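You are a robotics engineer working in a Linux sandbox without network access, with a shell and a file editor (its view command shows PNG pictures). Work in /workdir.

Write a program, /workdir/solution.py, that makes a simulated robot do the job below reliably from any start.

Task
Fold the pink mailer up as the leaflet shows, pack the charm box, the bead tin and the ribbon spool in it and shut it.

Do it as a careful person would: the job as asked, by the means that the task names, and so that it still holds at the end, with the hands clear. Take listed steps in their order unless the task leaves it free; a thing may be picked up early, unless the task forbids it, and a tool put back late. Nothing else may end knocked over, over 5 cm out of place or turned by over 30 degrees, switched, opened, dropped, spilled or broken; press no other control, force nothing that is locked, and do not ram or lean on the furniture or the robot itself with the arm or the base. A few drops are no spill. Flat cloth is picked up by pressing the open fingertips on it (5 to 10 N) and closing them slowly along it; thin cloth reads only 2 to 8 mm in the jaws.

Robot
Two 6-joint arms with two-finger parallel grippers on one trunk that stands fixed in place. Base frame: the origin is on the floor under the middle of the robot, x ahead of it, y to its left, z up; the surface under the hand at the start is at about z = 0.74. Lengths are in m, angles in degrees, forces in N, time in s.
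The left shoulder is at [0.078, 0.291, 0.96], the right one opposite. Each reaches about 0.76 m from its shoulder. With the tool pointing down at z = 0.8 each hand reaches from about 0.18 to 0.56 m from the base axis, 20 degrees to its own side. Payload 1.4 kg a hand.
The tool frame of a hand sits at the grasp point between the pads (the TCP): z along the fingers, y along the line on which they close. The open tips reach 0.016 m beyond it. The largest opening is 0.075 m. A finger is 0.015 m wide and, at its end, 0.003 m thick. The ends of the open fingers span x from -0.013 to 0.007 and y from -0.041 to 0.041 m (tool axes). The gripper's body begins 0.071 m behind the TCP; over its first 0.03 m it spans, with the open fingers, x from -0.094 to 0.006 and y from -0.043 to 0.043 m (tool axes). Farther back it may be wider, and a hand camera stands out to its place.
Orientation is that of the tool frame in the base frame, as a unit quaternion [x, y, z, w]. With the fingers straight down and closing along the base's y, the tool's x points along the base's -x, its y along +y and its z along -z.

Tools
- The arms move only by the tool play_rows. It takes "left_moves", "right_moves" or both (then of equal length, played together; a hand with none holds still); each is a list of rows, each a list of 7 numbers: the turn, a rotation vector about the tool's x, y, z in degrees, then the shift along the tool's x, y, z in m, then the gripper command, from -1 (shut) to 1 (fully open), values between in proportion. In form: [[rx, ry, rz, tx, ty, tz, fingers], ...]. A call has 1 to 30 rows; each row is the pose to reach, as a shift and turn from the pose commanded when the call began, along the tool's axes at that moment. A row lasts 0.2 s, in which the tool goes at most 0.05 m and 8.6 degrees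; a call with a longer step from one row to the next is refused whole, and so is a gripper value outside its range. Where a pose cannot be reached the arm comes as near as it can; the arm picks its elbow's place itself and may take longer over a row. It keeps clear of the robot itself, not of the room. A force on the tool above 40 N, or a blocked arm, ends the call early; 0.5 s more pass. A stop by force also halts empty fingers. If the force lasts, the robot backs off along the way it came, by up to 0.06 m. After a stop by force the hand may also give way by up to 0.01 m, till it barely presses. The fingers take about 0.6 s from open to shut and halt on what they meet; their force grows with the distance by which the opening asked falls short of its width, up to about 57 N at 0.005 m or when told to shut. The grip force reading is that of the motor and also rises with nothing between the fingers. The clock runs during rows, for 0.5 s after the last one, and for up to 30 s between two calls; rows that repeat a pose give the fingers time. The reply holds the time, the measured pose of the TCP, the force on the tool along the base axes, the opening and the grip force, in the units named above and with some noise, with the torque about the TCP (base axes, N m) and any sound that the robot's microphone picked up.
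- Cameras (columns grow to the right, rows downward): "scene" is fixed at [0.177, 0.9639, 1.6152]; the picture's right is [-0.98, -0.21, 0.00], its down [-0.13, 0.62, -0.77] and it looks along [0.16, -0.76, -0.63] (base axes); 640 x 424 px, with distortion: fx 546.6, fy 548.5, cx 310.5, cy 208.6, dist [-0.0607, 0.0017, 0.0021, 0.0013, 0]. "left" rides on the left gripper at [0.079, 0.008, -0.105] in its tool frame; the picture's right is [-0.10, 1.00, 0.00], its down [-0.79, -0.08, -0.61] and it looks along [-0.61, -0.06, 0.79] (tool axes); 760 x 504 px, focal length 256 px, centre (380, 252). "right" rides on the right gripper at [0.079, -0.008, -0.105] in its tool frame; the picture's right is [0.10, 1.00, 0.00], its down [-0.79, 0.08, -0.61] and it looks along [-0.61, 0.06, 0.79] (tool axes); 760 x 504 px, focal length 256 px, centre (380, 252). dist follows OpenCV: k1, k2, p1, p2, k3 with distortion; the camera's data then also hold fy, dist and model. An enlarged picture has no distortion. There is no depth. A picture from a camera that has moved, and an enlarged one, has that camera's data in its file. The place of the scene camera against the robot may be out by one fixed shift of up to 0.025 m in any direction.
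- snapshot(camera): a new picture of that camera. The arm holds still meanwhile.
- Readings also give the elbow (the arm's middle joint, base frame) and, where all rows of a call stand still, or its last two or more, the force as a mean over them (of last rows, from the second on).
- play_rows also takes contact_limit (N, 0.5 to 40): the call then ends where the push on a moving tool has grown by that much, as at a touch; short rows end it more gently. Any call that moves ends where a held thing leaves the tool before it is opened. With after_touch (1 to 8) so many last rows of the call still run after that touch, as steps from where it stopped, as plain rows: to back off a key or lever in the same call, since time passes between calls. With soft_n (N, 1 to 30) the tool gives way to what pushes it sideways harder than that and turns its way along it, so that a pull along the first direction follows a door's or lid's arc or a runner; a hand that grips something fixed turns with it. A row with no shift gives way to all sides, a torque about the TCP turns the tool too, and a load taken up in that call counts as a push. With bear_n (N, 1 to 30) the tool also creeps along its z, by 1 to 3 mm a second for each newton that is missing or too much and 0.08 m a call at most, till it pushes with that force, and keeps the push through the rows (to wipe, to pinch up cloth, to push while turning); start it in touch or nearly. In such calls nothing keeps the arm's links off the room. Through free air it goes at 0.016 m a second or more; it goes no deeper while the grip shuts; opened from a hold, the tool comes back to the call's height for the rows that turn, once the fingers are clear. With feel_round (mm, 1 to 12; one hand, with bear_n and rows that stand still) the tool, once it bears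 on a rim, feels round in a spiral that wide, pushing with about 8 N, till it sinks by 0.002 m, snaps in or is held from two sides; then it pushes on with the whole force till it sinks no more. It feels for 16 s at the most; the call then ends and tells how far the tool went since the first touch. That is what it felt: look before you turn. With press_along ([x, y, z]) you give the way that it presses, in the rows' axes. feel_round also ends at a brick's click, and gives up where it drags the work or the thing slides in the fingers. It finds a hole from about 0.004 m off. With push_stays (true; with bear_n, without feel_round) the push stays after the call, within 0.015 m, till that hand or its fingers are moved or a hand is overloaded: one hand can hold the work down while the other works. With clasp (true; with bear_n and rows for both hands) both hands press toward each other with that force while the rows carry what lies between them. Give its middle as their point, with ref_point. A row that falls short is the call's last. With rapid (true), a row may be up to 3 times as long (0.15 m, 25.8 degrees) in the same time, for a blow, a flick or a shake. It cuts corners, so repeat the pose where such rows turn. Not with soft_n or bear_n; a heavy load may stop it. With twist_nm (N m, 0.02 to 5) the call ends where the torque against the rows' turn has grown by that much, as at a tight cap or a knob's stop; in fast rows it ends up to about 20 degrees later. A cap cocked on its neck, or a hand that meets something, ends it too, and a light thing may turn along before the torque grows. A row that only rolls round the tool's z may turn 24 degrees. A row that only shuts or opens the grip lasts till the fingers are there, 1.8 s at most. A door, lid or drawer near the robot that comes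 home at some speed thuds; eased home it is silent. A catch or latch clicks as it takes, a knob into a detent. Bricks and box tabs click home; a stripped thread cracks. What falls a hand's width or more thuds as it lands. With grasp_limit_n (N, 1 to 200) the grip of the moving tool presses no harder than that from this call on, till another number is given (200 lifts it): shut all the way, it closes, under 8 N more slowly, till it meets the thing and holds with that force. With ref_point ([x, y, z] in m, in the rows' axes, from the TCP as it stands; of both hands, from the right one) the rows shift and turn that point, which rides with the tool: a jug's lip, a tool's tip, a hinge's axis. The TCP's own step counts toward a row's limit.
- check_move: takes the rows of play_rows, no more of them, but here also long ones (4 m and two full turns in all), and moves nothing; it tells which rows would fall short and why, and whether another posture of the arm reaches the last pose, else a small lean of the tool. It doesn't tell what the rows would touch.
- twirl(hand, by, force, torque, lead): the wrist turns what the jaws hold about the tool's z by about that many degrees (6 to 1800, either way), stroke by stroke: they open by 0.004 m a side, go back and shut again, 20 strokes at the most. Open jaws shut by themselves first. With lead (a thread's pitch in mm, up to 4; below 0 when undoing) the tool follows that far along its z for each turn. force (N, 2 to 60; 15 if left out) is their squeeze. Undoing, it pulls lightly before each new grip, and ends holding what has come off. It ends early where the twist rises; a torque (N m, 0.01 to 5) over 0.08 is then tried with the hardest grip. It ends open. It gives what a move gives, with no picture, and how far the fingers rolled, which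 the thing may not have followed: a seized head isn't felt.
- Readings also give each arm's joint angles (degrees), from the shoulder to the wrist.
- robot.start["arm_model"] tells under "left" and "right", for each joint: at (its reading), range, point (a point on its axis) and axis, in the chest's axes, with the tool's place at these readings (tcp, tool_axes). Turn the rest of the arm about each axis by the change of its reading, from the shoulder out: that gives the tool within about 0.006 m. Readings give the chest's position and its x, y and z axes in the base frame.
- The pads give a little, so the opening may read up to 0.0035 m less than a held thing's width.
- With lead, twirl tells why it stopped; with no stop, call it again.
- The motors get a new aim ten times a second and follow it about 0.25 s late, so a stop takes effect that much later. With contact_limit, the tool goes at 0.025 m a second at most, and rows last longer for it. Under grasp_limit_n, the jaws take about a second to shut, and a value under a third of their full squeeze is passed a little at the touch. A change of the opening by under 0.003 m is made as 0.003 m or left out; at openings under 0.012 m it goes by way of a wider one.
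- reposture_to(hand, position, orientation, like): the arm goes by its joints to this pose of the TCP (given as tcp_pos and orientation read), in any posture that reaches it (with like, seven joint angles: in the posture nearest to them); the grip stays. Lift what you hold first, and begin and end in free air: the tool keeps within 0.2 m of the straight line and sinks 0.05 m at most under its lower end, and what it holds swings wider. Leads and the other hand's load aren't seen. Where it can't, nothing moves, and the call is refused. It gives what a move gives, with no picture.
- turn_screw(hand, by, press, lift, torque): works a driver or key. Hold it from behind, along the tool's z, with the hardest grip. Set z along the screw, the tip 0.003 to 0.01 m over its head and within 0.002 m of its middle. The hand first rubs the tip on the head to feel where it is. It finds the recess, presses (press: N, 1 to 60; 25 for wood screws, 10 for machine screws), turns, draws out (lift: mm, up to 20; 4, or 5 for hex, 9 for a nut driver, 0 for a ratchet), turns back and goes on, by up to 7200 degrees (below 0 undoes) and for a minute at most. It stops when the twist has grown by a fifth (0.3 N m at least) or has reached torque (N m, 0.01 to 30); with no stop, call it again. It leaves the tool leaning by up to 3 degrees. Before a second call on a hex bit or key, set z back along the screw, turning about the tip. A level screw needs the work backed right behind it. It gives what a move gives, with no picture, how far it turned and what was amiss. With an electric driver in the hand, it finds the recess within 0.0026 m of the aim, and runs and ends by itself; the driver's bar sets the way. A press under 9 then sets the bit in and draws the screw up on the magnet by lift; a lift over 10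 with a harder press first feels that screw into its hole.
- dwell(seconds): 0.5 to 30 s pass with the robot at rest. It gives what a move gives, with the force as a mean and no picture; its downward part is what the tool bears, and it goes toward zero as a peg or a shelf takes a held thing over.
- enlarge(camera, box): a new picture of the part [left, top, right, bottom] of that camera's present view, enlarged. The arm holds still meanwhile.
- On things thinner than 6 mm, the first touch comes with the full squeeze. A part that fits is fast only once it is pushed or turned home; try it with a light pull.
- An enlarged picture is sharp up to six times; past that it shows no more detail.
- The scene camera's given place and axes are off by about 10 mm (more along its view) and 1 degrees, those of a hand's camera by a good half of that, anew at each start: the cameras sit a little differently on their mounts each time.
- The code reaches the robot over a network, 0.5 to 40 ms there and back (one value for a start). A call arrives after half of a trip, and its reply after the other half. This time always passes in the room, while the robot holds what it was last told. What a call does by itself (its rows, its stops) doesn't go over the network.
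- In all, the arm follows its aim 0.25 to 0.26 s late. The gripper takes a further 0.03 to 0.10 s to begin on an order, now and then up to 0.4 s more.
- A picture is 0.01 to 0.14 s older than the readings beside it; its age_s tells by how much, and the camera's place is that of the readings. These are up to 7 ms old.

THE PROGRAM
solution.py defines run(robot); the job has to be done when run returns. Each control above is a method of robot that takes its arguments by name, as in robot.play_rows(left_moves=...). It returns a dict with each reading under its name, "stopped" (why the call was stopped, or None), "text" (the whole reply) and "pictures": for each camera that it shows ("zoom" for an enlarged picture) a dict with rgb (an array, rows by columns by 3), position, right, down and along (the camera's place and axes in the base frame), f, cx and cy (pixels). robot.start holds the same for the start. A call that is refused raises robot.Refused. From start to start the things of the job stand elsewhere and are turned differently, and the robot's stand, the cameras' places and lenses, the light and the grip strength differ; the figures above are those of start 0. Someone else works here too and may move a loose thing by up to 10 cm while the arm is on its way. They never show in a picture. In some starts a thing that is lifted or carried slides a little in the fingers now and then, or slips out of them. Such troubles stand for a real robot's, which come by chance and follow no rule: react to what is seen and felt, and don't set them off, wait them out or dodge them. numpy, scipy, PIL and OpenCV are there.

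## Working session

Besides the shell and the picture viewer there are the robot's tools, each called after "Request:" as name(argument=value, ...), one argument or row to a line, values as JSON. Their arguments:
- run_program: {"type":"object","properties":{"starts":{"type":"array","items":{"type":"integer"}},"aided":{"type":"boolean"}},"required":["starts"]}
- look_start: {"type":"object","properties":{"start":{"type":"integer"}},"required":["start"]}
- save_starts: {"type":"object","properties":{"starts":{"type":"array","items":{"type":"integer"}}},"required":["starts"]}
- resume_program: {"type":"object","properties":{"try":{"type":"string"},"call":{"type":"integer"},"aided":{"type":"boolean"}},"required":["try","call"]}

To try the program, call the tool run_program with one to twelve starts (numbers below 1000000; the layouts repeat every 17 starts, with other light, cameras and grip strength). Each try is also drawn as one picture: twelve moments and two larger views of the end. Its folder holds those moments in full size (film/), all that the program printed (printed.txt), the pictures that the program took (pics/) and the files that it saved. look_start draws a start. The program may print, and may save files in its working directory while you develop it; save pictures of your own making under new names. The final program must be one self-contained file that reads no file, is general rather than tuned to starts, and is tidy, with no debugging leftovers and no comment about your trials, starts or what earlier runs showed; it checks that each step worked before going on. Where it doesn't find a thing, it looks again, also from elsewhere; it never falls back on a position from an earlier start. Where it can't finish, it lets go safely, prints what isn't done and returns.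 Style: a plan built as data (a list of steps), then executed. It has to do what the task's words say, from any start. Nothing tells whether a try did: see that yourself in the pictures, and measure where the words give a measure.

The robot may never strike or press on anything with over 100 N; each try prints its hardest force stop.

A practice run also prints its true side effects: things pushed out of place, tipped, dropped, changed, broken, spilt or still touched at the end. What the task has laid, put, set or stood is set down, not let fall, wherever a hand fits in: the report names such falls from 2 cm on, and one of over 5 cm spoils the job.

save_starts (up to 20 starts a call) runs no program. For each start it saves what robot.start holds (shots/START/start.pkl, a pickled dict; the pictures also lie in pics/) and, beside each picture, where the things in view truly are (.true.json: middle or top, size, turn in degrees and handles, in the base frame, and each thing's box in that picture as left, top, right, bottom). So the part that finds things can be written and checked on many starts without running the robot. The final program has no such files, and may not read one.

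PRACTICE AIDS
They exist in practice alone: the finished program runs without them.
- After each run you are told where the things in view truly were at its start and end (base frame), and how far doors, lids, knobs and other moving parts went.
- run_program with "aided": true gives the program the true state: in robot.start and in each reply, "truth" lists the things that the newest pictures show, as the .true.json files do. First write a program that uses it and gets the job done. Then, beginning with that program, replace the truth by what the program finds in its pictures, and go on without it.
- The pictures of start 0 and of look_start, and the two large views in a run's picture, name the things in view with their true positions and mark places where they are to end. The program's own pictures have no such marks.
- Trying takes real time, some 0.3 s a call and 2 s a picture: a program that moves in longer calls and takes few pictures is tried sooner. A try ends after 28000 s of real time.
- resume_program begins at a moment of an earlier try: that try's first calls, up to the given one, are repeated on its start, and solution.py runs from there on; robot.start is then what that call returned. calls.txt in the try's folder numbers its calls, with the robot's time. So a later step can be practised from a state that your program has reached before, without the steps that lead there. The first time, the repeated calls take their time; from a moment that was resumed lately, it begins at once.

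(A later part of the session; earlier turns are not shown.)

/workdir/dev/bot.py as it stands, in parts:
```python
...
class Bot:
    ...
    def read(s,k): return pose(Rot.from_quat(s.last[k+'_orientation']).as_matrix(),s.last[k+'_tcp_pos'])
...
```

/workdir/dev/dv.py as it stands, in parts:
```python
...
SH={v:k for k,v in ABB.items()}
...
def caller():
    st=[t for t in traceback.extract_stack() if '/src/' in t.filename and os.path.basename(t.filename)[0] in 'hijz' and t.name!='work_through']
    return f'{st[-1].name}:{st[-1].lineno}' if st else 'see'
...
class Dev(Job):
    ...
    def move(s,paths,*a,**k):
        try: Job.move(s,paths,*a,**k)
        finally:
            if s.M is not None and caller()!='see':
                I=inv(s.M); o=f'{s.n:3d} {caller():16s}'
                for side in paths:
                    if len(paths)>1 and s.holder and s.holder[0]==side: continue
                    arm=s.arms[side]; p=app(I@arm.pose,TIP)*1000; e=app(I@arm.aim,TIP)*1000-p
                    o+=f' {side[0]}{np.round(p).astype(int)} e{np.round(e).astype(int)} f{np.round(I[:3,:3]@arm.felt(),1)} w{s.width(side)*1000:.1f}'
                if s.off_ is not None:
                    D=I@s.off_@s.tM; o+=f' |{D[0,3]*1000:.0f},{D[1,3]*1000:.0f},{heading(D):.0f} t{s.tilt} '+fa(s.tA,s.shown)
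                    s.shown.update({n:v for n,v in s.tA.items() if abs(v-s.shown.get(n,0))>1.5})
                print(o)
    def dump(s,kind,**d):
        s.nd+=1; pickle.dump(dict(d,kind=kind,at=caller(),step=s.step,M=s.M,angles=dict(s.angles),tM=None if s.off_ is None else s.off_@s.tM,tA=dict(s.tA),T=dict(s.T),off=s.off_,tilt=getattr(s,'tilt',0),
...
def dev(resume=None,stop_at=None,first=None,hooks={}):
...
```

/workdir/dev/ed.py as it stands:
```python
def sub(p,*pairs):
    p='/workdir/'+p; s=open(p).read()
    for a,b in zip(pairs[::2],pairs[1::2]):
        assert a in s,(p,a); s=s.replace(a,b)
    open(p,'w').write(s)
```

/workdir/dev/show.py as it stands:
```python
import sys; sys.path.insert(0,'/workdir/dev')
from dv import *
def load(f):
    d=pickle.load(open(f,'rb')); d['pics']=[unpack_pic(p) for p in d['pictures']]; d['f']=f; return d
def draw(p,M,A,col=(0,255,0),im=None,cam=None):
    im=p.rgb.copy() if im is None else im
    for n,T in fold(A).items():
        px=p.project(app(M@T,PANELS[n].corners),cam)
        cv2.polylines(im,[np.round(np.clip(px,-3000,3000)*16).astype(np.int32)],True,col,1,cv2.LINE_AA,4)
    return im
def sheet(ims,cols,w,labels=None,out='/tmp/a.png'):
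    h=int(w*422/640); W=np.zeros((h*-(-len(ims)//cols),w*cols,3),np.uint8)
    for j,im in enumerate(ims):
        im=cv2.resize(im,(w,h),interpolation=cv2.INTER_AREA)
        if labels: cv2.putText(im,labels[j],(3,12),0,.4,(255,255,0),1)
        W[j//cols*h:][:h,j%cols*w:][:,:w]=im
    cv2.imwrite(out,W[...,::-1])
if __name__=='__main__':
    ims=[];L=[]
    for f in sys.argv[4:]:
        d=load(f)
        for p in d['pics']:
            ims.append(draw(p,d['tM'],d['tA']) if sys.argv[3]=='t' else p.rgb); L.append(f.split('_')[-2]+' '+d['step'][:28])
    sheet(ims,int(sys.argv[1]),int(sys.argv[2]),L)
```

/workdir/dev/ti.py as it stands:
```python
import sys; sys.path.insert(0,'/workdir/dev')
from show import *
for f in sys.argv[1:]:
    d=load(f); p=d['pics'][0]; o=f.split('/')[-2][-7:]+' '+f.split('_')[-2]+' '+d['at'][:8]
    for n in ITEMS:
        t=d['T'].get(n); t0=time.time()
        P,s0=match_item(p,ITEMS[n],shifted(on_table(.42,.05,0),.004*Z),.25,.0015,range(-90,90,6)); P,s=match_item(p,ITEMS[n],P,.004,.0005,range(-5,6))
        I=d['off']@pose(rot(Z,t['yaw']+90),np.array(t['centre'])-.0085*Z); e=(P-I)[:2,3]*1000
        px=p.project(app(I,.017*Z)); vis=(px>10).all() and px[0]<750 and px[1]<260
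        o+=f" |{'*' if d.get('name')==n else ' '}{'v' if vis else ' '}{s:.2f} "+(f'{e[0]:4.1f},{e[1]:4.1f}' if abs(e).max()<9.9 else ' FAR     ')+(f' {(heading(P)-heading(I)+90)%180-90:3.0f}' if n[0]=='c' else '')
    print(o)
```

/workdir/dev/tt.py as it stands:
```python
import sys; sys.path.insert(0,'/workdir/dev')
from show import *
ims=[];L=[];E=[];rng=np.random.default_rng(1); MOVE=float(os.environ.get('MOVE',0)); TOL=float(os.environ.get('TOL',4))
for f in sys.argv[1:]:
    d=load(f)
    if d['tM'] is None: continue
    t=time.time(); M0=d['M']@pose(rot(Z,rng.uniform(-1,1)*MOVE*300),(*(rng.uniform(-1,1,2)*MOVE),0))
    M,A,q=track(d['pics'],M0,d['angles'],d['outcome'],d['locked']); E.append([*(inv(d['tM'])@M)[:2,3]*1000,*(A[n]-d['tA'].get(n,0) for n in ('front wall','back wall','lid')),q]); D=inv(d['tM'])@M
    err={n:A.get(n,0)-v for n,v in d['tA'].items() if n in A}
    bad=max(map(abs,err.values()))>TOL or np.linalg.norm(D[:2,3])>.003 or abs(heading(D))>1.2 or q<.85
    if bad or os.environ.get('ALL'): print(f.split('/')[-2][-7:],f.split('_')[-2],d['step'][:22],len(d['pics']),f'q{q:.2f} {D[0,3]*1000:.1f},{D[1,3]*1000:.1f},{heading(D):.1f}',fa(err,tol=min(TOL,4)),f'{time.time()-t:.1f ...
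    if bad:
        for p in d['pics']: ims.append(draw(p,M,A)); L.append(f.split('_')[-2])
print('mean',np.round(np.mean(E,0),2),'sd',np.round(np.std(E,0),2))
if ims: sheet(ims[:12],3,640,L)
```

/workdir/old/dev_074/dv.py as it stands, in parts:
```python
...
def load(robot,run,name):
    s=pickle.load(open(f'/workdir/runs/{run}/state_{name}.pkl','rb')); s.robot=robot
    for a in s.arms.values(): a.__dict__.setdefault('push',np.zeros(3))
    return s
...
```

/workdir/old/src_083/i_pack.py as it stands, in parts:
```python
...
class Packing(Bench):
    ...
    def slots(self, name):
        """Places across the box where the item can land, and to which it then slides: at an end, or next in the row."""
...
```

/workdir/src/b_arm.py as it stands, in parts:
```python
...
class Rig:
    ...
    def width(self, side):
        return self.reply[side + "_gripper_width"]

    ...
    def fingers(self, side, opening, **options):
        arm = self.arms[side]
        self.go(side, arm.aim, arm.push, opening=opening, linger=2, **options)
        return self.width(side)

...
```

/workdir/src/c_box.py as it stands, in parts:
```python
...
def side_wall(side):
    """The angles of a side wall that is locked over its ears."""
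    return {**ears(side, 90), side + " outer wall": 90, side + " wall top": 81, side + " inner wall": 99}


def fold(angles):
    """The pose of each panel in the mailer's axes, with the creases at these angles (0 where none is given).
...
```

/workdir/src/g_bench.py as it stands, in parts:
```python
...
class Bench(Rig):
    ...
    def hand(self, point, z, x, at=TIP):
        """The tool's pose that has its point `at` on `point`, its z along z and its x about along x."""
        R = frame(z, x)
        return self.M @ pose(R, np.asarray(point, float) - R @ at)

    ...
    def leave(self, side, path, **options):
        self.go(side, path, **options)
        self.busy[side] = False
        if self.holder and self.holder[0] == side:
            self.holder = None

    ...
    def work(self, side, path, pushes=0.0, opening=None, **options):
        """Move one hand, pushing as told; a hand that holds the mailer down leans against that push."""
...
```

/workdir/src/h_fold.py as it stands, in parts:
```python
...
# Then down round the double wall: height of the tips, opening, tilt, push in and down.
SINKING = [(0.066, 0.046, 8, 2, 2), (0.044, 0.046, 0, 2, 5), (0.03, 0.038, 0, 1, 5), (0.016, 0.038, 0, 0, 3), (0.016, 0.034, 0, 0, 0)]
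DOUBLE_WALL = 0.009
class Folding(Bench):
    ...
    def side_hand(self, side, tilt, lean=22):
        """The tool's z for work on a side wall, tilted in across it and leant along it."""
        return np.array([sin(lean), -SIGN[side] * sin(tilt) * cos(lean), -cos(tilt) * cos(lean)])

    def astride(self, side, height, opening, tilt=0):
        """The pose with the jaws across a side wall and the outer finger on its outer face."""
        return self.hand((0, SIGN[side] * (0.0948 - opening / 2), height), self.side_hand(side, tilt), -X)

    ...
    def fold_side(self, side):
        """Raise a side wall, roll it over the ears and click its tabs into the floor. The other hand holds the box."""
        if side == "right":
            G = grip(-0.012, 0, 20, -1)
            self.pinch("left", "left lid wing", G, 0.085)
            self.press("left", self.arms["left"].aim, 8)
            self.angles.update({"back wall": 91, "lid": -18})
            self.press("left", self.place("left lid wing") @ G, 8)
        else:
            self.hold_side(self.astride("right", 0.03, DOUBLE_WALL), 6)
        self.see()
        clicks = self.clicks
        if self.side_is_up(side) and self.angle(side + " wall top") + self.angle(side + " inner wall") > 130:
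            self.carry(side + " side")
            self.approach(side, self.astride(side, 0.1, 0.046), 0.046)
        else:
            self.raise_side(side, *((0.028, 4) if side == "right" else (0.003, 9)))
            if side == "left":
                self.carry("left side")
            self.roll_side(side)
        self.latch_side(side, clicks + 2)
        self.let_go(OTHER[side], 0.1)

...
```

```bash
cd /workdir; awk '/== roll the right side wall over and lock it #1/,/lock it #2/' runs/084_start14/log.txt | cut -c1-170 | tail -n +11; for s in 0 4; do awk '/== roll the left side wall over and lock it #1/,/== bring/' runs/084_start$s/log.txt | grep -E "latch_side|!" | tail -n +5| cut -c1-150; done;  awk '/== roll the right side wall over and lock it #1/,/roll the left/' runs/084_start0/log.txt | grep -E "latch_side|!" | tail -n +5| cut -c1-150
```

```text
536 raise_side:259   r[-2 -210 6] e[2 1 1] f[0.3 0.3 -0.3] w0.0 |-2,-0,0 t10 
538 raise_side:260   l[73 73 115] e[-1 -3 -1] f[0.2 -1.4 -0.9] w2.3 |0,0,0 t0 BW=91 ROW=6 LID=-18 RIW=3 RWT=3
540 raise_side:261   l[73 73 112] e[-1 -3 3] f[0.3 -1.5 -8.1] w2.3 |0,0,0 t0 
542 raise_side:264   r[0 -106 98] e[0 1 1] f[-0 2.2 -2] w0.0 |0,0,0 t0 ROW=81 RIW=5 RWT=6
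544 roll_side:275    r[4 -119 80] e[2 -7 -1] f[-0.2 0.6 -0.8] w33.8 |0,0,0 t0 ROW=83 RIW=3 RWT=4
546 roll_side:277    r[1 -99 78] e[5 -5 0] f[0.4 4.8 -3.8] w33.8 |-0,1,-0 t0 ROW=91 LID=-20 RIW=11 RWT=16
548 roll_side:277    r[1 -90 71] e[6 -5 2] f[-0.1 4 -5.6] w34.0 |-0,1,-0 t0 RWT=41
550 roll_side:277    r[1 -86 62] e[6 -5 3] f[-0.2 3.3 -8] w34.0 |0,0,-1 t0 RIW=15 RWT=65
552 roll_side:277    r[0 -86 58] e[6 -3 0] f[1.1 3.4 -13.8] w34.3 |0,1,-0 t0 RIW=29 RWT=67
554 roll_side:277    r[2 -81 66] e[5 -5 0] f[0.3 1.1 -2.6] w34.0 |0,1,-0 t0 RIW=20 RWT=62
556 latch_side:282   r[1 -71 66] e[0 0 0] f[0.1 1.8 -3.5] w46.0 |0,1,-0 t0 RIW=24 RWT=66
558 latch_side:282   r[0 -71 44] e[1 -1 0] f[0.3 1.5 -5.5] w46.2 |0,1,-0 t0 RIW=56 RWT=68
560 latch_side:282   r[-3 -74 28] e[3 -1 2] f[-0.4 0.9 -3] w39.1 |-0,1,-0 t0 ROW=89 RBE=97 RIW=75 RWT=70 RFE=94
562 latch_side:282   r[-5 -76 12] e[5 1 4] f[-0.1 0.3 -0.5] w36.6 |-0,1,-0 t0 RBE=92 RIW=82 RWT=72 RFE=90
564 latch_side:282   r[-5 -78 12] e[5 0 4] f[-0.3 0.2 3] w33.8 |-0,1,-0 t0 RIW=84
566 latch_side:284   r[-5 -81 12] e[5 0 4] f[-0.7 0.1 3.7] w26.5 |-0,1,-0 t0 RIW=90
568 latch_side:284   r[-5 -83 12] e[5 -1 5] f[-1 0.1 4.6] w22.8 |-0,1,-0 t0 RIW=93
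570 latch_side:284   r[-5 -85 12] e[5 -1 6] f[-1.5 0.1 6.2] w17.9 |-0,1,-1 t0 RIW=98
572 latch_side:286   r[-6 -88 17] e[6 0 4] f[-0.3 0.2 2.7] w11.3 |-1,1,-1 t0 RBE=90 RIW=110 RWT=68
    ! 574 stopped in row 3 (right hand): the held thing left the tool; the commanded pose is now the measured one
576 latch_side:287   r[-6 -90 18] e[6 -1 3] f[0.5 0.1 0.6] w8.5 |-1,0,-1 t1 RIW=112
578 latch_side:290   r[-5 -90 16] e[5 0 0] f[1.3 0.2 -7.3] w8.5 |-0,-1,0 t0 
580 latch_side:290   r[-5 -91 16] e[5 0 0] f[1.3 0.2 -11.3] w8.5 |-0,-1,0 t0 
582 latch_side:290   r[-6 -90 16] e[6 0 0] f[1.3 0.2 -16.2] w8.5 |-0,-1,0 t0 
584 latch_side:291   r[-5 -91 17] e[-1 0 -1] f[-0.1 0.1 -0.2] w8.5 |-0,-1,0 t0 LLW=-0
586 latch_side:296   r[-5 -88 17] e[-1 -2 -1] f[-0 -0.3 -0.6] w14.5 |-0,-1,0 t0 RIW=107
588 latch_side:286   r[-4 -89 17] e[4 1 4] f[-0.4 -0 2.7] w12.6 |-0,-1,0 t0 RIW=109
    ! 590 stopped in row 5 (right hand): the held thing left the tool; the commanded pose is now the measured one
592 latch_side:287   r[-5 -90 18] e[5 0 3] f[0.1 0.2 1.5] w8.5 |-1,-0,-0 t0 FW=86 RIW=112
594 latch_side:290   r[-5 -90 17] e[5 0 -1] f[1.6 0.2 -8.4] w8.5 |-1,-1,0 t0 
596 latch_side:290   r[-6 -90 17] e[6 0 -1] f[1.6 0.1 -12.3] w8.5 |-1,-1,0 t0 
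598 latch_side:290   r[-6 -90 16] e[6 0 0] f[1.6 0.1 -17] w8.5 |-1,-1,0 t0 
600 latch_side:291   r[-5 -90 17] e[-1 0 -1] f[-0.1 0.2 -0.3] w8.5 |-1,-1,0 t0 
602 latch_side:296   r[-6 -88 16] e[0 -2 0] f[-0 -0.3 0] w14.7 |-1,-1,0 t0 RIW=108 RWT=66
604 latch_side:286   r[-6 -89 17] e[6 1 4] f[-0.7 -0 3.8] w12.2 |-1,-1,0 t0 RIW=110
606 latch_side:287   r[-6 -90 17] e[6 0 4] f[-0.6 0.2 3.5] w9.0 |-1,-0,-0 t0 RIW=113
608 latch_side:290   r[-7 -91 16] e[7 0 0] f[1.3 0.3 -7.1] w9.0 |-1,-1,0 t0 
610 latch_side:290   r[-7 -91 16] e[7 0 0] f[1.2 0.2 -10.8] w9.2 |-1,-1,0 t0 
612 latch_side:290   r[-7 -90 12] e[7 0 4] f[0.3 0.2 -12.3] w9.2 |-1,-1,0 t0 RWT=68
614 latch_side:291   r[-6 -90 13] e[-1 0 0] f[-0.1 0.1 0.1] w9.2 |-1,-1,0 t0 
616 latch_side:296   r[-6 -89 13] e[-1 -2 0] f[-0.3 -0.3 0.3] w14.3 |-1,-1,0 t0 RIW=109 RWT=66
618 latch_side:286   r[-5 -89 18] e[6 1 3] f[-0.2 0 2.2] w12.2 |-1,-1,0 t0 RIW=111
620 latch_side:287   r[-6 -90 18] e[6 0 3] f[0.2 0.2 1.2] w8.7 |-1,-1,0 t0 RIW=114
622 latch_side:290   r[-6 -90 17] e[6 0 -1] f[1.7 0.2 -8.7] w8.7 |-1,-1,0 t0 
624 latch_side:290   r[-6 -90 17] e[6 0 -1] f[1.8 0.2 -12.6] w8.7 |-1,-1,0 t0 
626 latch_side:290   r[-7 -91 16] e[7 0 0] f[1.7 0.2 -17.3] w8.7 |-1,-1,0 t0 
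628 latch_side:291   r[-6 -90 17] e[-1 -1 -1] f[0.1 0 -0.7] w8.7 |-1,-1,0 t0 
630 latch_side:296   r[-6 -90 17] e[-1 -1 -1] f[0.2 -0 -0.9] w13.8 |-1,-1,0 t0 RIW=111
632 latch_side:297   r[-6 -89 17] e[-1 -1 -1] f[0.2 -0.1 -0.9] w39.8 |-1,-1,0 t0 RIW=100 RWT=62
634 latch_side:298   r[6 -89 95] e[0 -2 1] f[-0.5 -0.2 1.3] w39.8 |-1,-1,0 t0 ROW=52 RIW=68 RWT=42
636 fold_side:247    l[71 72 115] e[-4 1 -4] f[0.1 -0.8 -1.1] w2.3 |-1,-1,0 t0 
638 fold_side:247    l[68 73 111] e[-1 0 -1] f[0.1 -0.2 -0.5] w40.5 |-1,-1,0 t0 BW=85
640 fold_side:247    l[76 162 140] e[2 4 5] f[-0.4 2.8 2.1] w40.5 |-2,0,2 t0 BW=83
  seen (0.362,-0.195,7.1) FW=87 BW=81 LID=-19 LFE=101 LBE=104 RFE=95 RBE=89 ROW=50 RWT=55 RIW=106 q0.95 2s ERR -0.7,0.4,0.2 RIW=38 RWT=14 RFE=6
== roll the right side wall over and lock it #2 call 644 t=608
538 latch_side:282   l[-2 77 6] e[2 1 10] f[-0.8 0.8 2.5] w33.8 |1,-1,-0 t0 LIW=58 LBE=94
540 latch_side:284   l[-1 81 8] e[1 0 8] f[-0.7 0.5 2.1] w29.0 |1,-2,-1 t0 LOW=89 LFE=90 LWT=88 LIW=75 LBE=91
    ! 542 stopped in row 3 (left hand): the held thing left the tool; the commanded pose is now the measured one
544 latch_side:284   l[-1 83 9] e[1 1 8] f[-1 0.7 2.6] w22.3 |1,-1,-1 t0 LWT=81 LIW=87
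    ! 546 stopped in row 2 (left hand): the held thing left the tool; the commanded pose is now the measured one
548 latch_side:284   l[-1 87 13] e[1 -1 5] f[-0.7 0.3 1.7] w18.2 |1,-1,-1 t0 LWT=71 LIW=103
    ! 550 stopped in row 3 (left hand): the held thing left the tool; the commanded pose is now the measured one
552 latch_side:286   l[-1 88 14] e[1 0 7] f[-1.1 0.8 2.8] w12.2 |1,-1,-1 t0 LWT=70 LIW=107
    ! 554 stopped in row 3 (left hand): the held thing left the tool; the commanded pose is now the measured one
556 latch_side:287   l[-2 90 17] e[2 0 3] f[-0.7 0.6 1.8] w8.4 |1,0,-1 t0 LWT=73
558 latch_side:290   l[-3 91 16] e[3 0 0] f[-0.1 0.2 -4.4] w8.4 |1,0,-1 t0 
560 latch_side:290   l[-4 91 15] e[3 0 1] f[-0 0.2 -8] w8.4 |1,0,-1 t0 
562 latch_side:290   l[-5 91 14] e[4 -1 2] f[-0 0.4 -12.7] w8.4 |1,0,-1 t0 
564 latch_side:291   l[-2 91 17] e[-3 0 -4] f[-0.2 -0.1 -0.7] w8.4 |1,0,-1 t0 
566 latch_side:296   l[-2 90 17] e[-3 1 -3] f[0 -0.1 -1] w14.4 |1,0,-1 t0 LWT=76 LIW=103
568 latch_side:286   l[1 89 23] e[-1 -1 -2] f[-0 -0 0] w14.4 |1,0,-1 t0 
570 latch_side:287   l[0 90 23] e[0 0 -2] f[0.3 -0.5 -1.2] w8.8 |0,0,-1 t0 LWT=78
572 latch_side:290   l[-1 91 22] e[1 0 -6] f[0.9 -0.9 -7.3] w8.8 |0,0,-1 t0 
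574 latch_side:290   l[-2 91 21] e[2 0 -5] f[0.8 -0.7 -10.8] w8.8 |0,0,-1 t0 
576 latch_side:290   l[-3 91 20] e[2 0 -4] f[0.7 -0.5 -15.2] w8.8 |0,0,-1 t0 
578 latch_side:291   l[-1 90 23] e[-2 1 -4] f[0.3 -0.4 -1.9] w8.8 |0,0,-1 t0 
580 latch_side:296   l[-2 91 23] e[-1 -1 -3] f[0.4 -0.5 -1.4] w13.8 |0,0,-1 t0 LIW=101
582 latch_side:286   l[1 89 25] e[-1 0 -4] f[0.2 -0.3 -1.2] w13.8 |0,0,-1 t0 
584 latch_side:287   l[1 90 25] e[-1 0 -4] f[0.1 -0.5 -1.5] w9.4 |0,-0,-1 t0 
586 latch_side:290   l[0 90 24] e[0 0 -8] f[0.7 -0.8 -7.4] w9.4 |0,-0,-1 t0 LWT=80
    ! 588 heard: click, click
588 latch_side:290   l[-1 91 23] e[1 0 -7] f[0.8 -0.8 -11.4] w9.4 |0,-0,-1 t0 
590 latch_side:291   l[2 91 25] e[-3 0 -3] f[-0.1 -0.3 -0.6] w9.4 |0,-0,-1 t0 
592 latch_side:297   l[2 91 26] e[-3 0 -3] f[-0.1 -0.2 -0.5] w40.3 |0,-0,-1 t0 LIW=99
594 latch_side:298   l[11 93 102] e[0 -2 0] f[-0 -0.5 -0.3] w40.3 |0,-0,-1 t0 
597 latch_side:282   l[-4 76 6] e[4 2 10] f[-0.4 0.9 2.2] w32.9 |2,-2,-0 t0 LIW=59 LBE=94
599 latch_side:284   l[-3 79 8] e[3 2 8] f[-0.4 0.9 2.2] w28.5 |2,-2,-0 t0 LFE=90 LOW=89 LWT=86 LIW=77 LBE=90
    ! 601 stopped in row 3 (left hand): the held thing left the tool; the commanded pose is now the measured one
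603 latch_side:284   l[-3 81 9] e[3 2 8] f[-0.9 1.4 3] w22.6 |2,-2,-0 t0 LWT=82 LIW=85
    ! 605 stopped in row 2 (left hand): the held thing left the tool; the commanded pose is now the measured one
607 latch_side:284   l[-3 88 12] e[2 -2 6] f[-0.7 0.5 2.3] w17.9 |2,-2,-0 t0 LWT=70 LIW=105
609 latch_side:286   l[-2 86 14] e[2 2 7] f[-0.8 1.1 2.5] w13.5 |2,-1,-1 t0 
    ! 611 stopped in row 2 (left hand): the held thing left the tool; the commanded pose is now the measured one
    ! 613 heard: click, click
613 latch_side:287   l[-2 89 18] e[2 1 3] f[-0.4 0.5 1.1] w8.6 |2,-0,-0 t0 LWT=81 LIW=99
615 latch_side:291   l[-2 89 18] e[0 1 1] f[0.1 0.1 -0.1] w8.6 |2,-0,-0 t0 
617 latch_side:297   l[-2 89 18] e[-1 1 0] f[0.1 0.1 -0.1] w39.5 |2,-0,-0 t0 
619 latch_side:298   l[8 89 96] e[2 1 2] f[0.1 -0.1 -0] w39.5 |2,-0,-0 t0 
458 latch_side:282   r[-6 -77 13] e[6 -1 3] f[-0.1 -0.1 1.5] w34.6 |-2,1,-1 t0 RFE=90 ROW=89 RIW=61 RWT=95 RBE=91
460 latch_side:284   r[-6 -79 13] e[6 -2 3] f[-0.2 -0.2 1.9] w28.2 |-2,1,-1 t0 RWT=98
    ! 462 stopped in row 3 (right hand): the held thing left the tool; the commanded pose is now the measured one
464 latch_side:284   r[-6 -81 14] e[6 -2 3] f[-0.2 -0.5 1.4] w23.3 |-1,1,-1 t0 RIW=82 RWT=83
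466 latch_side:284   r[-6 -85 14] e[5 -1 4] f[-0.4 -0.2 2.2] w16.6 |-1,1,-1 t0 RIW=99 RWT=73
468 latch_side:286   r[-5 -88 18] e[5 0 3] f[-0.5 0.1 1.9] w13.3 |-2,1,-1 t0 RIW=109 RWT=69
470 latch_side:287   r[-5 -89 18] e[4 -1 3] f[-0.6 -0.1 2.1] w9.4 |-2,1,-1 t0 RBE=90
    ! 472 heard: click, click
472 latch_side:290   r[-5 -89 15] e[5 -1 1] f[0.4 -0.1 -5.1] w9.4 |-2,1,-1 t0 RIW=100 RWT=80
474 latch_side:291   r[-5 -89 16] e[-1 0 -1] f[0.3 -0 -1] w9.4 |-2,1,-1 t0 
476 latch_side:297   r[-10 -89 14] e[4 0 1] f[-0.1 -0.1 0.6] w40.4 |-2,1,-1 t0 
478 latch_side:298   r[4 -88 94] e[2 -1 1] f[-0.5 -0.3 1.2] w40.4 |-2,0,-1 t0 
```

```bash
cd /workdir; cat > /tmp/ta.py <<'EOF'
import sys; sys.argv[0]='tt.py'; sys.path.insert(0,'/workdir/dev')
from dv import *
for r in sys.argv[1:]:
    for f in sorted(glob.glob(f'/workdir/runs/{r}/data_*_box.pkl')):
        d=pickle.load(open(f,'rb'))
        if d['at'].startswith('fold_side'): print(r,os.path.basename(f),' '.join(f'{SH[n]}={v:.1f}' for n,v in sorted(d['tA'].items()) if abs(v)>1))
EOF
python3 /tmp/ta.py 084_start14 084_start8 084_start4 084_start0; ls runs/084_start14 | head -60 | tr '\n' ' '; sed -n 548,556p runs/084_start14/calls.txt | cut -c1-200; awk '/== stand both walls upright #1/,/== roll the right/' runs/084_start14/log.txt | cut -c1-170
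```

```text
084_start14 data_0530_box.pkl BW=92.3 FW=87.5 LBE=100.9 LFE=98.5 LID=-20.8 RBE=100.6 RFE=99.8
084_start8 data_0470_box.pkl BW=92.3 FW=87.2 LBE=99.3 LFE=99.6 LID=-20.0 RBE=95.0 RFE=97.2
084_start8 data_0600_box.pkl BW=91.2 FW=86.8 LBE=99.2 LFE=99.6 LID=-18.9 RBE=89.6 RFE=89.6 RIW=109.2 ROW=89.9 RWT=69.4
084_start8 data_0638_box.pkl BW=91.2 FW=86.7 LBE=99.2 LFE=99.5 LID=-19.3 RBE=89.6 RFE=89.6 RIW=108.5 ROW=89.8 RWT=69.5
084_start8 data_0680_box.pkl BW=91.3 FW=86.7 LBE=99.2 LFE=99.5 LID=-18.5 RBE=89.6 RFE=89.5 RIW=107.6 ROW=89.8 RWT=69.7
084_start4 data_0477_box.pkl BW=92.3 FW=86.8 LBE=99.7 LFE=99.1 LID=-19.7 RBE=98.1 RFE=96.7
084_start4 data_0559_box.pkl BW=91.2 FW=88.0 LBE=99.6 LFE=98.9 LOW=1.5 LID=-20.0 RBE=89.6 RFE=89.6 RIW=99.3 ROW=89.8 RWT=81.1
084_start0 data_0424_box.pkl BW=92.3 FW=87.3 LBE=99.9 LFE=98.8 LID=-20.1 RBE=99.8 RFE=96.4
084_start0 data_0500_box.pkl BW=91.2 FW=88.0 LBE=99.7 LFE=98.7 LOW=1.4 LID=-19.3 RBE=89.6 RFE=89.6 RIW=99.7 ROW=90.0 RWT=80.7
calls.txt data_0211_box.pkl data_0218_box.pkl data_0233_box.pkl data_0248_box.pkl data_0279_box.pkl data_0305_box.pkl data_0329_box.pkl data_0341_box.pkl data_0368_box.pkl data_0387_box.pkl data_0399_box.pkl data_0411_box.pkl data_0434_box.pkl data_0450_box.pkl data_0462_box.pkl data_0481_box.pkl data_0493_box.pkl data_0516_box.pkl data_0530_box.pkl data_0644_box.pkl data_0651_box.pkl data_0656_box.pkl data_0661_box.pkl data_0666_box.pkl film film.png log.txt pics printed.txt solution.py state_0000.pkl state_0053.pkl state_0106.pkl state_0211.pkl state_0218.pkl state_0233.pkl state_0248.pkl state_0279.pkl state_0305.pkl state_0329.pkl state_0368.pkl state_0387.pkl state_0434.pkl state_0481.pkl state_0516.pkl state_0644.pkl state_0651.pkl state_0656.pkl state_0661.pkl 548 545.0 s play_rows
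549 545.0 s check_move
550 545.9 s play_rows
551 545.9 s check_move
552 546.9 s play_rows
553 546.9 s check_move
554 548.0 s play_rows
555 548.0 s check_move
556 549.1 s play_rows
== stand both walls upright #1 call 481 t=483
483 hold_front:120   r[-68 -84 77] e[2 1 1] f[0.3 0.4 -1.6] w40.3 l[-106 517 216] e[1 2 -2] f[0 0.3 -1.7] w0.0 |2,-1,-0 t0 
486 hold_front:120   r[-65 -61 32] e[3 1 2] f[-0.4 -0.9 4.2] w40.3 |2,-1,-0 t0 
488 hold_front:120   r[-64 -60 31] e[2 0 2] f[-0.6 -1 4.2] w2.3 |0,-1,-0 t0 FW=85
490 hold_front:122   r[-60 -61 31] e[2 1 3] f[0.1 0.1 -8.8] w2.3 |-0,0,-0 t0 FW=92
492 straighten:193   l[-81 127 267] e[-3 -1 1] f[-0.4 -0 0] w0.0 |-0,0,-0 t0 
  seen (0.354,-0.194,-3.3) FW=96 BW=64 LID=-21 LFE=100 LBE=105 RFE=99 RBE=101 q0.99 0s ERR -1.7,-0.4,0.0 
495 straighten:196   l[50 197 87] e[1 1 0] f[0.2 -0.1 0.4] w0.0 |2,0,-0 t0 
497 straighten:197   l[133 120 69] e[-2 -2 -1] f[0 -0.2 0.1] w0.0 |2,0,0 t0 
499 straighten:198   l[68 123 93] e[-3 -5 6] f[-0.3 -2 0.2] w0.0 |1,0,0 t0 LLW=7
502 straighten:200   l[68 197 132] e[1 1 -1] f[-0.1 -0 -0.3] w0.0 |2,0,-0 t0 BW=82 LLW=1
504 straighten:201   r[-44 -68 31] e[4 1 2] f[0.1 0.2 -0.8] w2.3 |8,-1,7 t0 
506 straighten:201   r[-58 -62 31] e[3 2 3] f[0.1 0.6 -10.2] w2.3 |1,-1,-0 t0 
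508 straighten:202   r[-58 -61 32] e[3 1 1] f[0.3 0.5 -1.3] w2.3 |1,-1,0 t0 
510 straighten:202   r[-58 -60 32] e[2 0 2] f[0.2 0.4 -0.7] w40.3 |1,-1,0 t0 FW=88
512 straighten:202   r[-52 -91 97] e[-1 -1 -2] f[0.1 -0.1 0.2] w40.3 |1,-1,0 t0 
  seen (0.362,-0.196,4.2) FW=92 BW=80 LID=-19 LFE=100 LBE=104 RFE=99 RBE=101 q0.99 1s ERR -1.2,-0.0,0.0 
== roll the right side wall over and lock it #1 call 516 t=517
```

```bash
cd /workdir; python3 - <<'EOF'
import sys; sys.path.insert(0,'dev')
from ed import sub
sub('dev/dv.py','''                print(o)
    def dump''','''                if caller().startswith(('latch','roll_side','seat')) or os.environ.get('TAB'):
                    k=list(paths)[0]; A=s.tA; t=app(fold(A)[k+' inner wall'],(.064,0,0))*1000
                    o=o.split(' |')[0]+' |'+' '.join(f'{A.get(n,0):.1f}' for n in (k+' outer wall',k+' wall top',k+' inner wall','back wall','front wall'))+f' tab {abs(t[1]):.1f},{t[2]:.1f}'
                print(o)
    def dump''')
sub('src/h_fold.py','{"back wall": 91, "lid": -18}','{"back wall": 88, "lid": -19}')
EOF
cat > solution.py <<'EOF'
import sys; sys.path.insert(0,'/workdir/dev')
from dv import *
import dv
def latch_side(self, side, clicks):
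    os.environ['TAB']='1'
    for height, opening, tilt, inward, down in SINKING:
        self.work(side, self.astride(side, height, opening, tilt), -inward * SIGN[side] * Y - down * Z, opening, step=0.015)
    for opening in (0.028, 0.023, 0.018):
        self.work(side, self.astride(side, 0.016 + 0.2 * (0.028 - opening), opening), opening=opening, linger=2)
    self.work(side, self.astride(side, 0.028, 0.018), linger=1)
    self.work(side, self.astride(side, 0.028, 0.013), opening=0.013, linger=2)
    w=self.width(side)
    for k in range(12):
        h=0.028-0.0012*k; t=-0.8*k
        self.work(side, self.off(self.astride(side, h, w, t), SIGN[side]*Y*(0.064-h)*sin(-t)), -min(k,3)*Z, step=0.01)
        if self.clicks>=clicks: break
    self.go(side, self.arms[side].pose)
    self.fingers(side, 0.04)
    self.go(side, self.off(self.arms[side].aim, (0.012, 0, 0.08)))
    raise SystemExit
Job.latch_side=latch_side
run=dev(resume=('084_start8',456))
EOF
```

```text
(no output)
```

Request:
resume_program(
  try="084_start8",
  call=456,
  aided=true,
)

```text
start 8: the program ran to its end; ended at 541 s after 92 calls; force stops 0; side effects: order box lid is still touched; order box left dust is still touched; picture: runs/085_start8/film.png
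truly, at the start (base frame, m): pink mailer middle [0.428, -0.105, 0.741], turned -65.0 degrees; charm box middle [0.355, 0.253, 0.752], turned -90.0 degrees; pink mailer inside top [0.432, -0.103, 0.743], turned -65.0 degrees; bead tin middle [0.445, 0.246, 0.752], turned -104.0 degrees; ribbon spool middle [0.535, 0.24, 0.752], turned -79.0 degrees; pink mailer left front ear middle [0.298, -0.038, 0.741], turned to -0.0 degrees (shut 90.0, open 0.0); pink mailer front wall middle [0.347, -0.144, 0.741], turned to 0.0 degrees (shut 90.0, open 0.0); pink mailer left outer wall middle [0.375, 0.008, 0.741], turned to -0.0 degrees (shut 90.0, open 0.0); pink mailer left wall top middle [0.36, 0.039, 0.741], turned to 0.0 degrees (shut 90.0, open 0.0); pink mailer left inner wall middle [0.346, 0.07, 0.741], turned to 0.0 degrees (shut 90.0, open 0.0); order tray middle [0.445, 0.246, 0.744], turned -94.0 degrees; pink mailer left back ear middle [0.46, 0.038, 0.741], turned to 0.0 degrees (shut 90.0, open 0.0); pink mailer right front ear middle [0.397, -0.248, 0.741], turned to -0.0 degrees (shut 90.0, open 0.0); pink mailer back wall middle [0.511, -0.066, 0.741], turned to -0.0 degrees (shut 90.0, open 0.0); pink mailer right outer wall middle [0.482, -0.218, 0.741], turned to -0.0 degrees (shut 90.0, open 0.0); pink mailer right wall top middle [0.497, -0.25, 0.741], turned to 0.0 degrees (shut 90.0, open 0.0)
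truly, at the end (base frame, m): pink mailer middle [0.352, -0.186, 0.742], turned -85.0 degrees; charm box middle [0.355, 0.253, 0.752], turned -90.0 degrees; pink mailer inside top [0.356, -0.185, 0.743], turned -85.0 degrees; bead tin middle [0.445, 0.246, 0.752], turned -104.0 degrees; ribbon spool middle [0.535, 0.24, 0.752], turned -79.0 degrees; pink mailer left lid wing middle [0.431, -0.073, 0.858], turned to -0.0 degrees (shut 90.0, open 0.0); pink mailer right wall top middle [0.36, -0.275, 0.806], turned to 72.8 degrees (shut 90.0, open 0.0); pink mailer right inner wall middle [0.36, -0.272, 0.776], turned to 106.3 degrees (shut 90.0, open 0.0); pink mailer right outer wall middle [0.36, -0.279, 0.773], turned to 89.9 degrees (shut 90.0, open 0.0); pink mailer right back ear middle [0.396, -0.272, 0.775], turned to 89.6 degrees (shut 90.0, open 0.0); pink mailer lid middle [0.44, -0.178, 0.857], turned to -15.7 degrees (shut 90.0, open 0.0); pink mailer right lid wing middle [0.45, -0.282, 0.858], turned to 0.1 degrees (shut 90.0, open 0.0); pink mailer right front ear middle [0.326, -0.278, 0.773], turned to 90.0 degrees (shut 90.0, open 0.0); pink mailer left back ear middle [0.381, -0.097, 0.775], turned to 99.3 degrees (shut 90.0, open 0.0); pink mailer tuck flap middle [0.473, -0.175, 0.936], turned to 0.0 degrees (shut 90.0, open 0.0); pink mailer back wall middle [0.414, -0.18, 0.773], turned to 83.1 degrees (shut 90.0, open 0.0)
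truly, parts that move: pink mailer left front ear turns from 90 (shut) to 0 (open) degrees: -0 at the start, -22.9 to 170.2 on the way, 99.6 at the end; pink mailer front wall turns from 90 (shut) to 0 (open) degrees: 0 at the start, 0 to 146.2 on the way, 87 at the end; pink mailer left outer wall turns from 90 (shut) to 0 (open) degrees: -0 at the start, -0 to 1.1 on the way, 0.8 at the end; pink mailer left wall top turns from 90 (shut) to 0 (open) degrees: 0 at the start, 0 to 0 on the way, -0 at the end; pink mailer left inner wall turns from 90 (shut) to 0 (open) degrees: 0 at the start, 0 to 0 on the way, 0 at the end; pink mailer left back ear turns from 90 (shut) to 0 (open) degrees: 0 at the start, -21.6 to 169.3 on the way, 99.3 at the end; pink mailer right front ear turns from 90 (shut) to 0 (open) degrees: -0 at the start, -22.9 to 172 on the way, 90 at the end; pink mailer back wall turns from 90 (shut) to 0 (open) degrees: -0 at the start, -0 to 145.6 on the way, 83.1 at the end
548 fold_side:246    r[5 -91 94] e[0 -2 0] f[-0.2 -0.2 0.3] w39.6 |89.9 72.8 106.3 83.1 87.0 tab 85.6,2.6
```

```bash
cd /workdir; tail -n +4 runs/085_start8/log.txt | cut -c1-150 | sed 's/fold_side:246    //'
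```

```text
463 fold_side:230    l[98 71 110] e[-2 -1 0] f[-0.1 0 -0.3] w2.2 |2,1,-0 t0 BW=80
465 fold_side:231    l[99 71 107] e[-3 -1 3] f[-0.2 0.4 -7.2] w2.2 |2,1,-0 t0 
467 fold_side:233    l[83 72 111] e[-3 -1 3] f[-0.4 0.4 -7.5] w2.2 |3,1,0 t0 BW=87
469 fold_side:236    r[-32 -165 279] e[3 1 0] f[0.4 0.1 -0.8] w40.1 |3,1,0 t0 
  seen (0.364,-0.191,4.6) FW=91 BW=86 LID=-19 LFE=101 LBE=103 RFE=94 RBE=96 q0.97 0s ERR -2.0,1.8,0.1 
472 raise_side:257   r[-1 -248 29] e[1 0 1] f[0.2 0.4 -0.1] w0.0 |2,-2,-0 t0 
474 raise_side:258   l[76 75 138] e[3 0 6] f[0.2 0.2 1.2] w2.2 |-5,1,-1 t10 BW=79
476 raise_side:259   r[-2 -210 4] e[2 1 3] f[-0 0.9 -0.3] w0.0 |-5,1,-1 t10 
478 raise_side:260   l[81 70 113] e[-2 -3 1] f[-0 -1 -0.8] w2.2 |-1,1,-1 t0 BW=87 ROW=7 RWT=3 RIW=3
480 raise_side:261   l[82 70 111] e[-3 -3 3] f[0.2 -1.1 -7.3] w2.2 |-1,1,-1 t0 
482 raise_side:264   r[1 -107 100] e[-1 1 0] f[0 1.8 -1.3] w0.0 |-1,1,-1 t0 ROW=81 RWT=6 RIW=5
484 roll_side:275    r[4 -120 80] e[3 -6 -1] f[-0 0.5 -0.3] w34.0 |83.3 4.1 3.4 86.5 87.2 tab 100.1,135.1
486 roll_side:277    r[0 -100 78] e[6 -4 1] f[0.5 4.8 -2.9] w33.8 |90.6 14.9 10.7 86.5 87.2 tab 62.5,128.7
488 roll_side:277    r[1 -92 72] e[6 -4 1] f[0.2 4.1 -5.2] w34.0 |90.6 35.8 11.5 86.5 87.2 tab 41.0,113.0
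490 roll_side:277    r[1 -86 62] e[6 -5 4] f[-0.3 2.9 -7.4] w34.2 |90.6 66.3 11.2 86.5 86.9 tab 23.6,80.4
492 roll_side:277    r[-2 -86 50] e[8 -4 8] f[-1.1 0.8 -7.2] w34.2 |90.6 95.1 12.2 86.6 87.0 tab 24.8,44.1
494 roll_side:277    r[-1 -80 64] e[7 -5 2] f[0.1 1.1 -2.6] w34.0 |90.6 74.9 5.1 86.6 87.0 tab 22.7,76.7
496 r[-2 -71 65] e[2 -1 1] f[-0.1 1.6 -3.2] w46.1 |90.6 82.2 5.9 86.6 87.0 tab 21.7,66.8
498 r[-2 -70 42] e[2 -2 2] f[-1.1 1.1 -1.8] w46.1 |90.5 95.4 26.4 86.6 87.2 tab 31.7,29.6
500 r[-3 -74 27] e[3 -2 3] f[-0.9 0.6 -1.5] w38.2 |90.5 98.6 43.5 86.6 87.3 tab 47.0,12.5
502 r[-4 -75 12] e[4 -1 4] f[-0.8 -0.2 0.9] w38.2 |90.3 98.7 52.6 86.6 87.2 tab 55.6,7.1
504 r[-4 -77 12] e[4 -1 4] f[-1.1 -0.2 4.8] w32.5 |90.4 98.4 58.0 86.6 87.2 tab 60.7,4.6
506 r[-4 -80 12] e[4 -1 4] f[-1 -0.2 4.1] w27.5 |89.2 97.4 63.7 86.7 87.1 tab 65.7,3.4
    ! 508 stopped in row 3 (right hand): the held thing left the tool; the commanded pose is now the measured one
510 r[-4 -81 13] e[4 -2 4] f[-0.6 -0.6 2] w23.1 |88.9 79.3 86.7 86.7 87.1 tab 71.0,4.1
512 r[-4 -85 13] e[4 -1 5] f[-1.2 -0.4 4.3] w17.3 |89.6 74.5 96.5 86.7 87.1 tab 76.6,3.3
514 r[-7 -85 24] e[7 -1 4] f[0.3 -0.3 1] w16.8 |89.3 74.0 98.0 91.2 87.1 tab 77.7,3.2
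    ! 516 stopped in row 2 (right hand): the held thing left the tool; the commanded pose is now the measured one
518 r[-6 -88 25] e[6 -1 3] f[0.6 -0.1 -0] w12.6 |89.7 69.6 106.6 91.3 87.1 tab 82.5,3.1
520 r[-6 -88 25] e[6 -1 3] f[0.6 -0.1 -0.1] w12.6 |89.7 69.5 106.6 91.3 87.1 tab 82.4,3.2
522 r[-5 -89 25] e[5 0 1] f[1.1 -0.3 -2.9] w12.6 |89.7 69.5 106.7 91.3 87.1 tab 82.5,3.1
524 r[-5 -89 24] e[5 -1 1] f[0.9 -0.4 -3.2] w12.8 |89.9 69.3 106.9 90.8 87.1 tab 82.5,3.1
526 r[-5 -90 21] e[5 -1 4] f[0.2 -0.5 -1.6] w12.6 |90.0 69.2 107.5 87.6 87.1 tab 83.1,3.1
528 r[-6 -90 18] e[6 -1 5] f[-0.1 -0.6 -0.2] w12.6 |89.8 69.5 107.5 85.6 87.1 tab 83.4,3.1
530 r[-6 -90 18] e[6 -1 4] f[0.1 -0.7 -0.6] w12.6 |89.9 69.5 107.6 84.9 87.1 tab 83.5,3.1
532 r[-6 -90 17] e[7 -2 4] f[-0.1 -0.8 -0.1] w12.8 |90.4 68.7 108.4 84.0 87.1 tab 83.5,3.1
534 r[-7 -90 16] e[7 -3 4] f[0.2 -1 -0.6] w12.8 |90.4 68.7 108.4 83.2 87.0 tab 83.5,3.1
536 r[-7 -91 15] e[7 -3 3] f[-0.1 -1.1 0.1] w12.9 |90.4 68.7 108.5 82.8 87.0 tab 83.6,3.1
538 r[-7 -91 14] e[7 -3 3] f[0.2 -1.1 -0.4] w12.8 |90.4 68.6 109.6 82.8 87.0 tab 84.8,3.0
540 r[-7 -92 14] e[7 -3 2] f[0.4 -1.2 -0.8] w12.8 |90.4 68.5 110.2 82.8 87.0 tab 85.3,3.0
542 r[-7 -92 13] e[7 -4 2] f[0.8 -1.3 -2.1] w12.6 |90.4 72.0 108.1 82.9 87.0 tab 86.7,2.6
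544 r[-7 -92 13] e[0 -1 0] f[-0.1 -0.1 1] w12.6 |90.4 72.3 107.8 82.9 87.0 tab 86.7,2.6
546 r[-11 -91 12] e[4 -1 2] f[-0.1 -0.1 1.6] w39.6 |90.1 72.6 106.5 83.0 87.0 tab 85.6,2.6
548 r[5 -91 94] e[0 -2 0] f[-0.2 -0.2 0.3] w39.6 |89.9 72.8 106.3 83.1 87.0 tab 85.6,2.6
```

```bash
cd /workdir; python3 - <<'EOF'
import sys,re; sys.path.insert(0,'dev')
from ed import sub
sub('dev/dv.py',"o=o.split(' |')[0]+' |'+","o=o.split(' t'+str(s.tilt))[0]+f' t{s.tilt} |'+")
s=open('src/h_fold.py').read()
i=s.index('    def latch_side')
s=s[:i]+'''    def latch_side(self, side, clicks):
        """Go down round the double wall, bring its tabs to their slots and press it home, until that many clicks are heard."""
        for height, opening, tilt, inward, down in SINKING:
            self.work(side, self.astride(side, height, opening, tilt), -inward * SIGN[side] * Y - down * Z, opening, step=0.015)
        for more in (0, 2, 4):
            self.seat_tabs(side, more)
            self.work(side, [self.hooked(side, *stage) for stage in HOOKING], step=0.02)
            for force in (6, 12, 18):
                if self.clicks < clicks:
                    self.work(side, self.hooked(side, 0.039, 45), -force * Z, step=0.01, linger=2)
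            self.work(side, self.hooked(side, *HOOKING[-1]), step=0.015)
            if self.clicks >= clicks:
                self.latched.add(side)
                self.angles.update(side_wall(side))
                break
            self.work(side, [self.hooked(side, *stage) for stage in HOOKING[::-1]], step=0.02)
        self.fingers(side, 0.04)
        self.leave(side, self.off(self.arms[side].aim, (0, 0, 0.06)))

    def seat_tabs(self, side, more):
        """Close the jaws nearly on the double wall and tilt them, stroking down: the tabs creep over the floor to the slots."""
        for opening in (0.023, 0.018, 0.012):
            self.work(side, self.astride(side, 0.025, opening), opening=opening, linger=2)
        width = self.width(side)

        def at(height, tilt):
            return self.off(self.astride(side, height, width, -tilt), SIGN[side] * Y * (0.064 - height) * sin(tilt))

        tilt = min(2000 * (width - 0.0075), 11) + more
        shares = np.linspace(0, 1, 11)[1:]
        self.work(side, [at(0.025 - 0.011 * t, tilt * t) for t in shares], -3 * Z, step=0.01, linger=2)
        self.work(side, at(0.016, 0), linger=1)
        self.work(side, self.hooked(side, *HOOKING[0]), opening=HOOK, linger=1)

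    def hooked(self, side, height, tilt):
        """The pose with the outer fingertip on the outer wall at this height, and the inner finger slanting over the top."""
        tip = (0, -SIGN[side] * HOOK / 2, TIP[2])
        return self.hand((0, SIGN[side] * 0.0955, height), self.side_hand(side, tilt), -X, tip)
'''
s=s.replace('(0.016, 0.038, 0, 0, 3), (0.016, 0.034, 0, 0, 0)]','(0.023, 0.038, 0, 0, 2), (0.023, 0.034, 0, 0, 0),\n           (0.023, 0.028, 0, 0, 0)]\n# From there to where the inner finger lies over the top: height of the outer fingertip and tilt, and the opening.\nHOOKING, HOOK = [(0.022, 0), (0.037, 15), (0.048, 30), (0.052, 45)], 0.026')
s=s.replace('{"back wall": 88, "lid": -19}','{"back wall": 89, "lid": -19}')
open('src/h_fold.py','w').write(s)
EOF
cat > solution.py <<'EOF'
import sys; sys.path.insert(0,'/workdir/dev')
from dv import *
run=dev(resume=('084_start8',456),stop_at='bring the box')
EOF
grep -n "0.007, -SIGN" src/h_fold.py
```

```text
276:            return self.hand(app(P, (place, 0, -CARD / 2)), self.side_hand(side, tilt), -X, (0.007, -SIGN[side] * opening / 2, TIP[2]))
```

Request:
resume_program(
  try="084_start8",
  call=456,
  aided=true,
)

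```text
start 8: the program ran to its end; ended at 678 s after 204 calls; force stops 0; side effects: none; picture: runs/086_start8/film.png
truly, at the start (base frame, m): pink mailer middle [0.428, -0.105, 0.741], turned -65.0 degrees; charm box middle [0.355, 0.253, 0.752], turned -90.0 degrees; pink mailer inside top [0.432, -0.103, 0.743], turned -65.0 degrees; bead tin middle [0.445, 0.246, 0.752], turned -104.0 degrees; ribbon spool middle [0.535, 0.24, 0.752], turned -79.0 degrees; pink mailer left front ear middle [0.298, -0.038, 0.741], turned to -0.0 degrees (shut 90.0, open 0.0); pink mailer front wall middle [0.347, -0.144, 0.741], turned to 0.0 degrees (shut 90.0, open 0.0); pink mailer left outer wall middle [0.375, 0.008, 0.741], turned to -0.0 degrees (shut 90.0, open 0.0); pink mailer left wall top middle [0.36, 0.039, 0.741], turned to 0.0 degrees (shut 90.0, open 0.0); pink mailer left inner wall middle [0.346, 0.07, 0.741], turned to 0.0 degrees (shut 90.0, open 0.0); order tray middle [0.445, 0.246, 0.744], turned -94.0 degrees; pink mailer left back ear middle [0.46, 0.038, 0.741], turned to 0.0 degrees (shut 90.0, open 0.0); pink mailer right front ear middle [0.397, -0.248, 0.741], turned to -0.0 degrees (shut 90.0, open 0.0); pink mailer back wall middle [0.511, -0.066, 0.741], turned to -0.0 degrees (shut 90.0, open 0.0); pink mailer right outer wall middle [0.482, -0.218, 0.741], turned to -0.0 degrees (shut 90.0, open 0.0); pink mailer right wall top middle [0.497, -0.25, 0.741], turned to 0.0 degrees (shut 90.0, open 0.0)
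truly, at the end (base frame, m): pink mailer middle [0.367, -0.203, 0.791], turned -92.0 degrees; charm box middle [0.355, 0.253, 0.752], turned -90.0 degrees; bead tin middle [0.445, 0.246, 0.752], turned -104.0 degrees; ribbon spool middle [0.535, 0.24, 0.752], turned -79.0 degrees; pink mailer right front ear middle [0.37, -0.294, 0.835], turned to 89.4 degrees (shut 90.0, open 0.0); pink mailer left front ear middle [0.378, -0.119, 0.837], turned to 101.3 degrees (shut 90.0, open 0.0); pink mailer front wall middle [0.36, -0.203, 0.858], turned to 88.4 degrees (shut 90.0, open 0.0); pink mailer right inner wall middle [0.418, -0.312, 0.827], turned to 80.6 degrees (shut 90.0, open 0.0); pink mailer right wall top middle [0.405, -0.339, 0.819], turned to 27.4 degrees (shut 90.0, open 0.0); pink mailer right outer wall middle [0.382, -0.317, 0.804], turned to 50.4 degrees (shut 90.0, open 0.0); pink mailer left outer wall middle [0.372, -0.078, 0.791], turned to -0.0 degrees (shut 90.0, open 0.0); pink mailer left wall top middle [0.374, -0.043, 0.792], turned to 0.2 degrees (shut 90.0, open 0.0); pink mailer left inner wall middle [0.376, -0.009, 0.792], turned to 0.1 degrees (shut 90.0, open 0.0); pink mailer right back ear middle [0.418, -0.296, 0.774], turned to 87.6 degrees (shut 90.0, open 0.0); pink mailer left back ear middle [0.426, -0.12, 0.775], turned to 99.0 degrees (shut 90.0, open 0.0); pink mailer back wall middle [0.43, -0.206, 0.749], turned to 71.1 degrees (shut 90.0, open 0.0)
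truly, parts that move: pink mailer left front ear turns from 90 (shut) to 0 (open) degrees: -0 at the start, -0 to 172 on the way, 101.3 at the end; pink mailer front wall turns from 90 (shut) to 0 (open) degrees: 0 at the start, 0 to 90.6 on the way, 88.4 at the end; pink mailer left outer wall turns from 90 (shut) to 0 (open) degrees: -0 at the start, -0.1 to 0.9 on the way, -0 at the end; pink mailer left wall top turns from 90 (shut) to 0 (open) degrees: 0 at the start, 0 to 0.2 on the way, 0.2 at the end; pink mailer left inner wall turns from 90 (shut) to 0 (open) degrees: 0 at the start, 0 to 0.1 on the way, 0.1 at the end; pink mailer left back ear turns from 90 (shut) to 0 (open) degrees: 0 at the start, 0 to 99.3 on the way, 99 at the end; pink mailer right front ear turns from 90 (shut) to 0 (open) degrees: -0 at the start, -0 to 98.4 on the way, 89.4 at the end; pink mailer back wall turns from 90 (shut) to 0 (open) degrees: -0 at the start, -0 to 88.5 on the way, 71.1 at the end
Could not fold the right ears in. Not done: roll the right side wall over and lock it; roll the left side wall over and lock it; pack the charm box; pack the bead tin; pack the ribbon spool; fold the
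```

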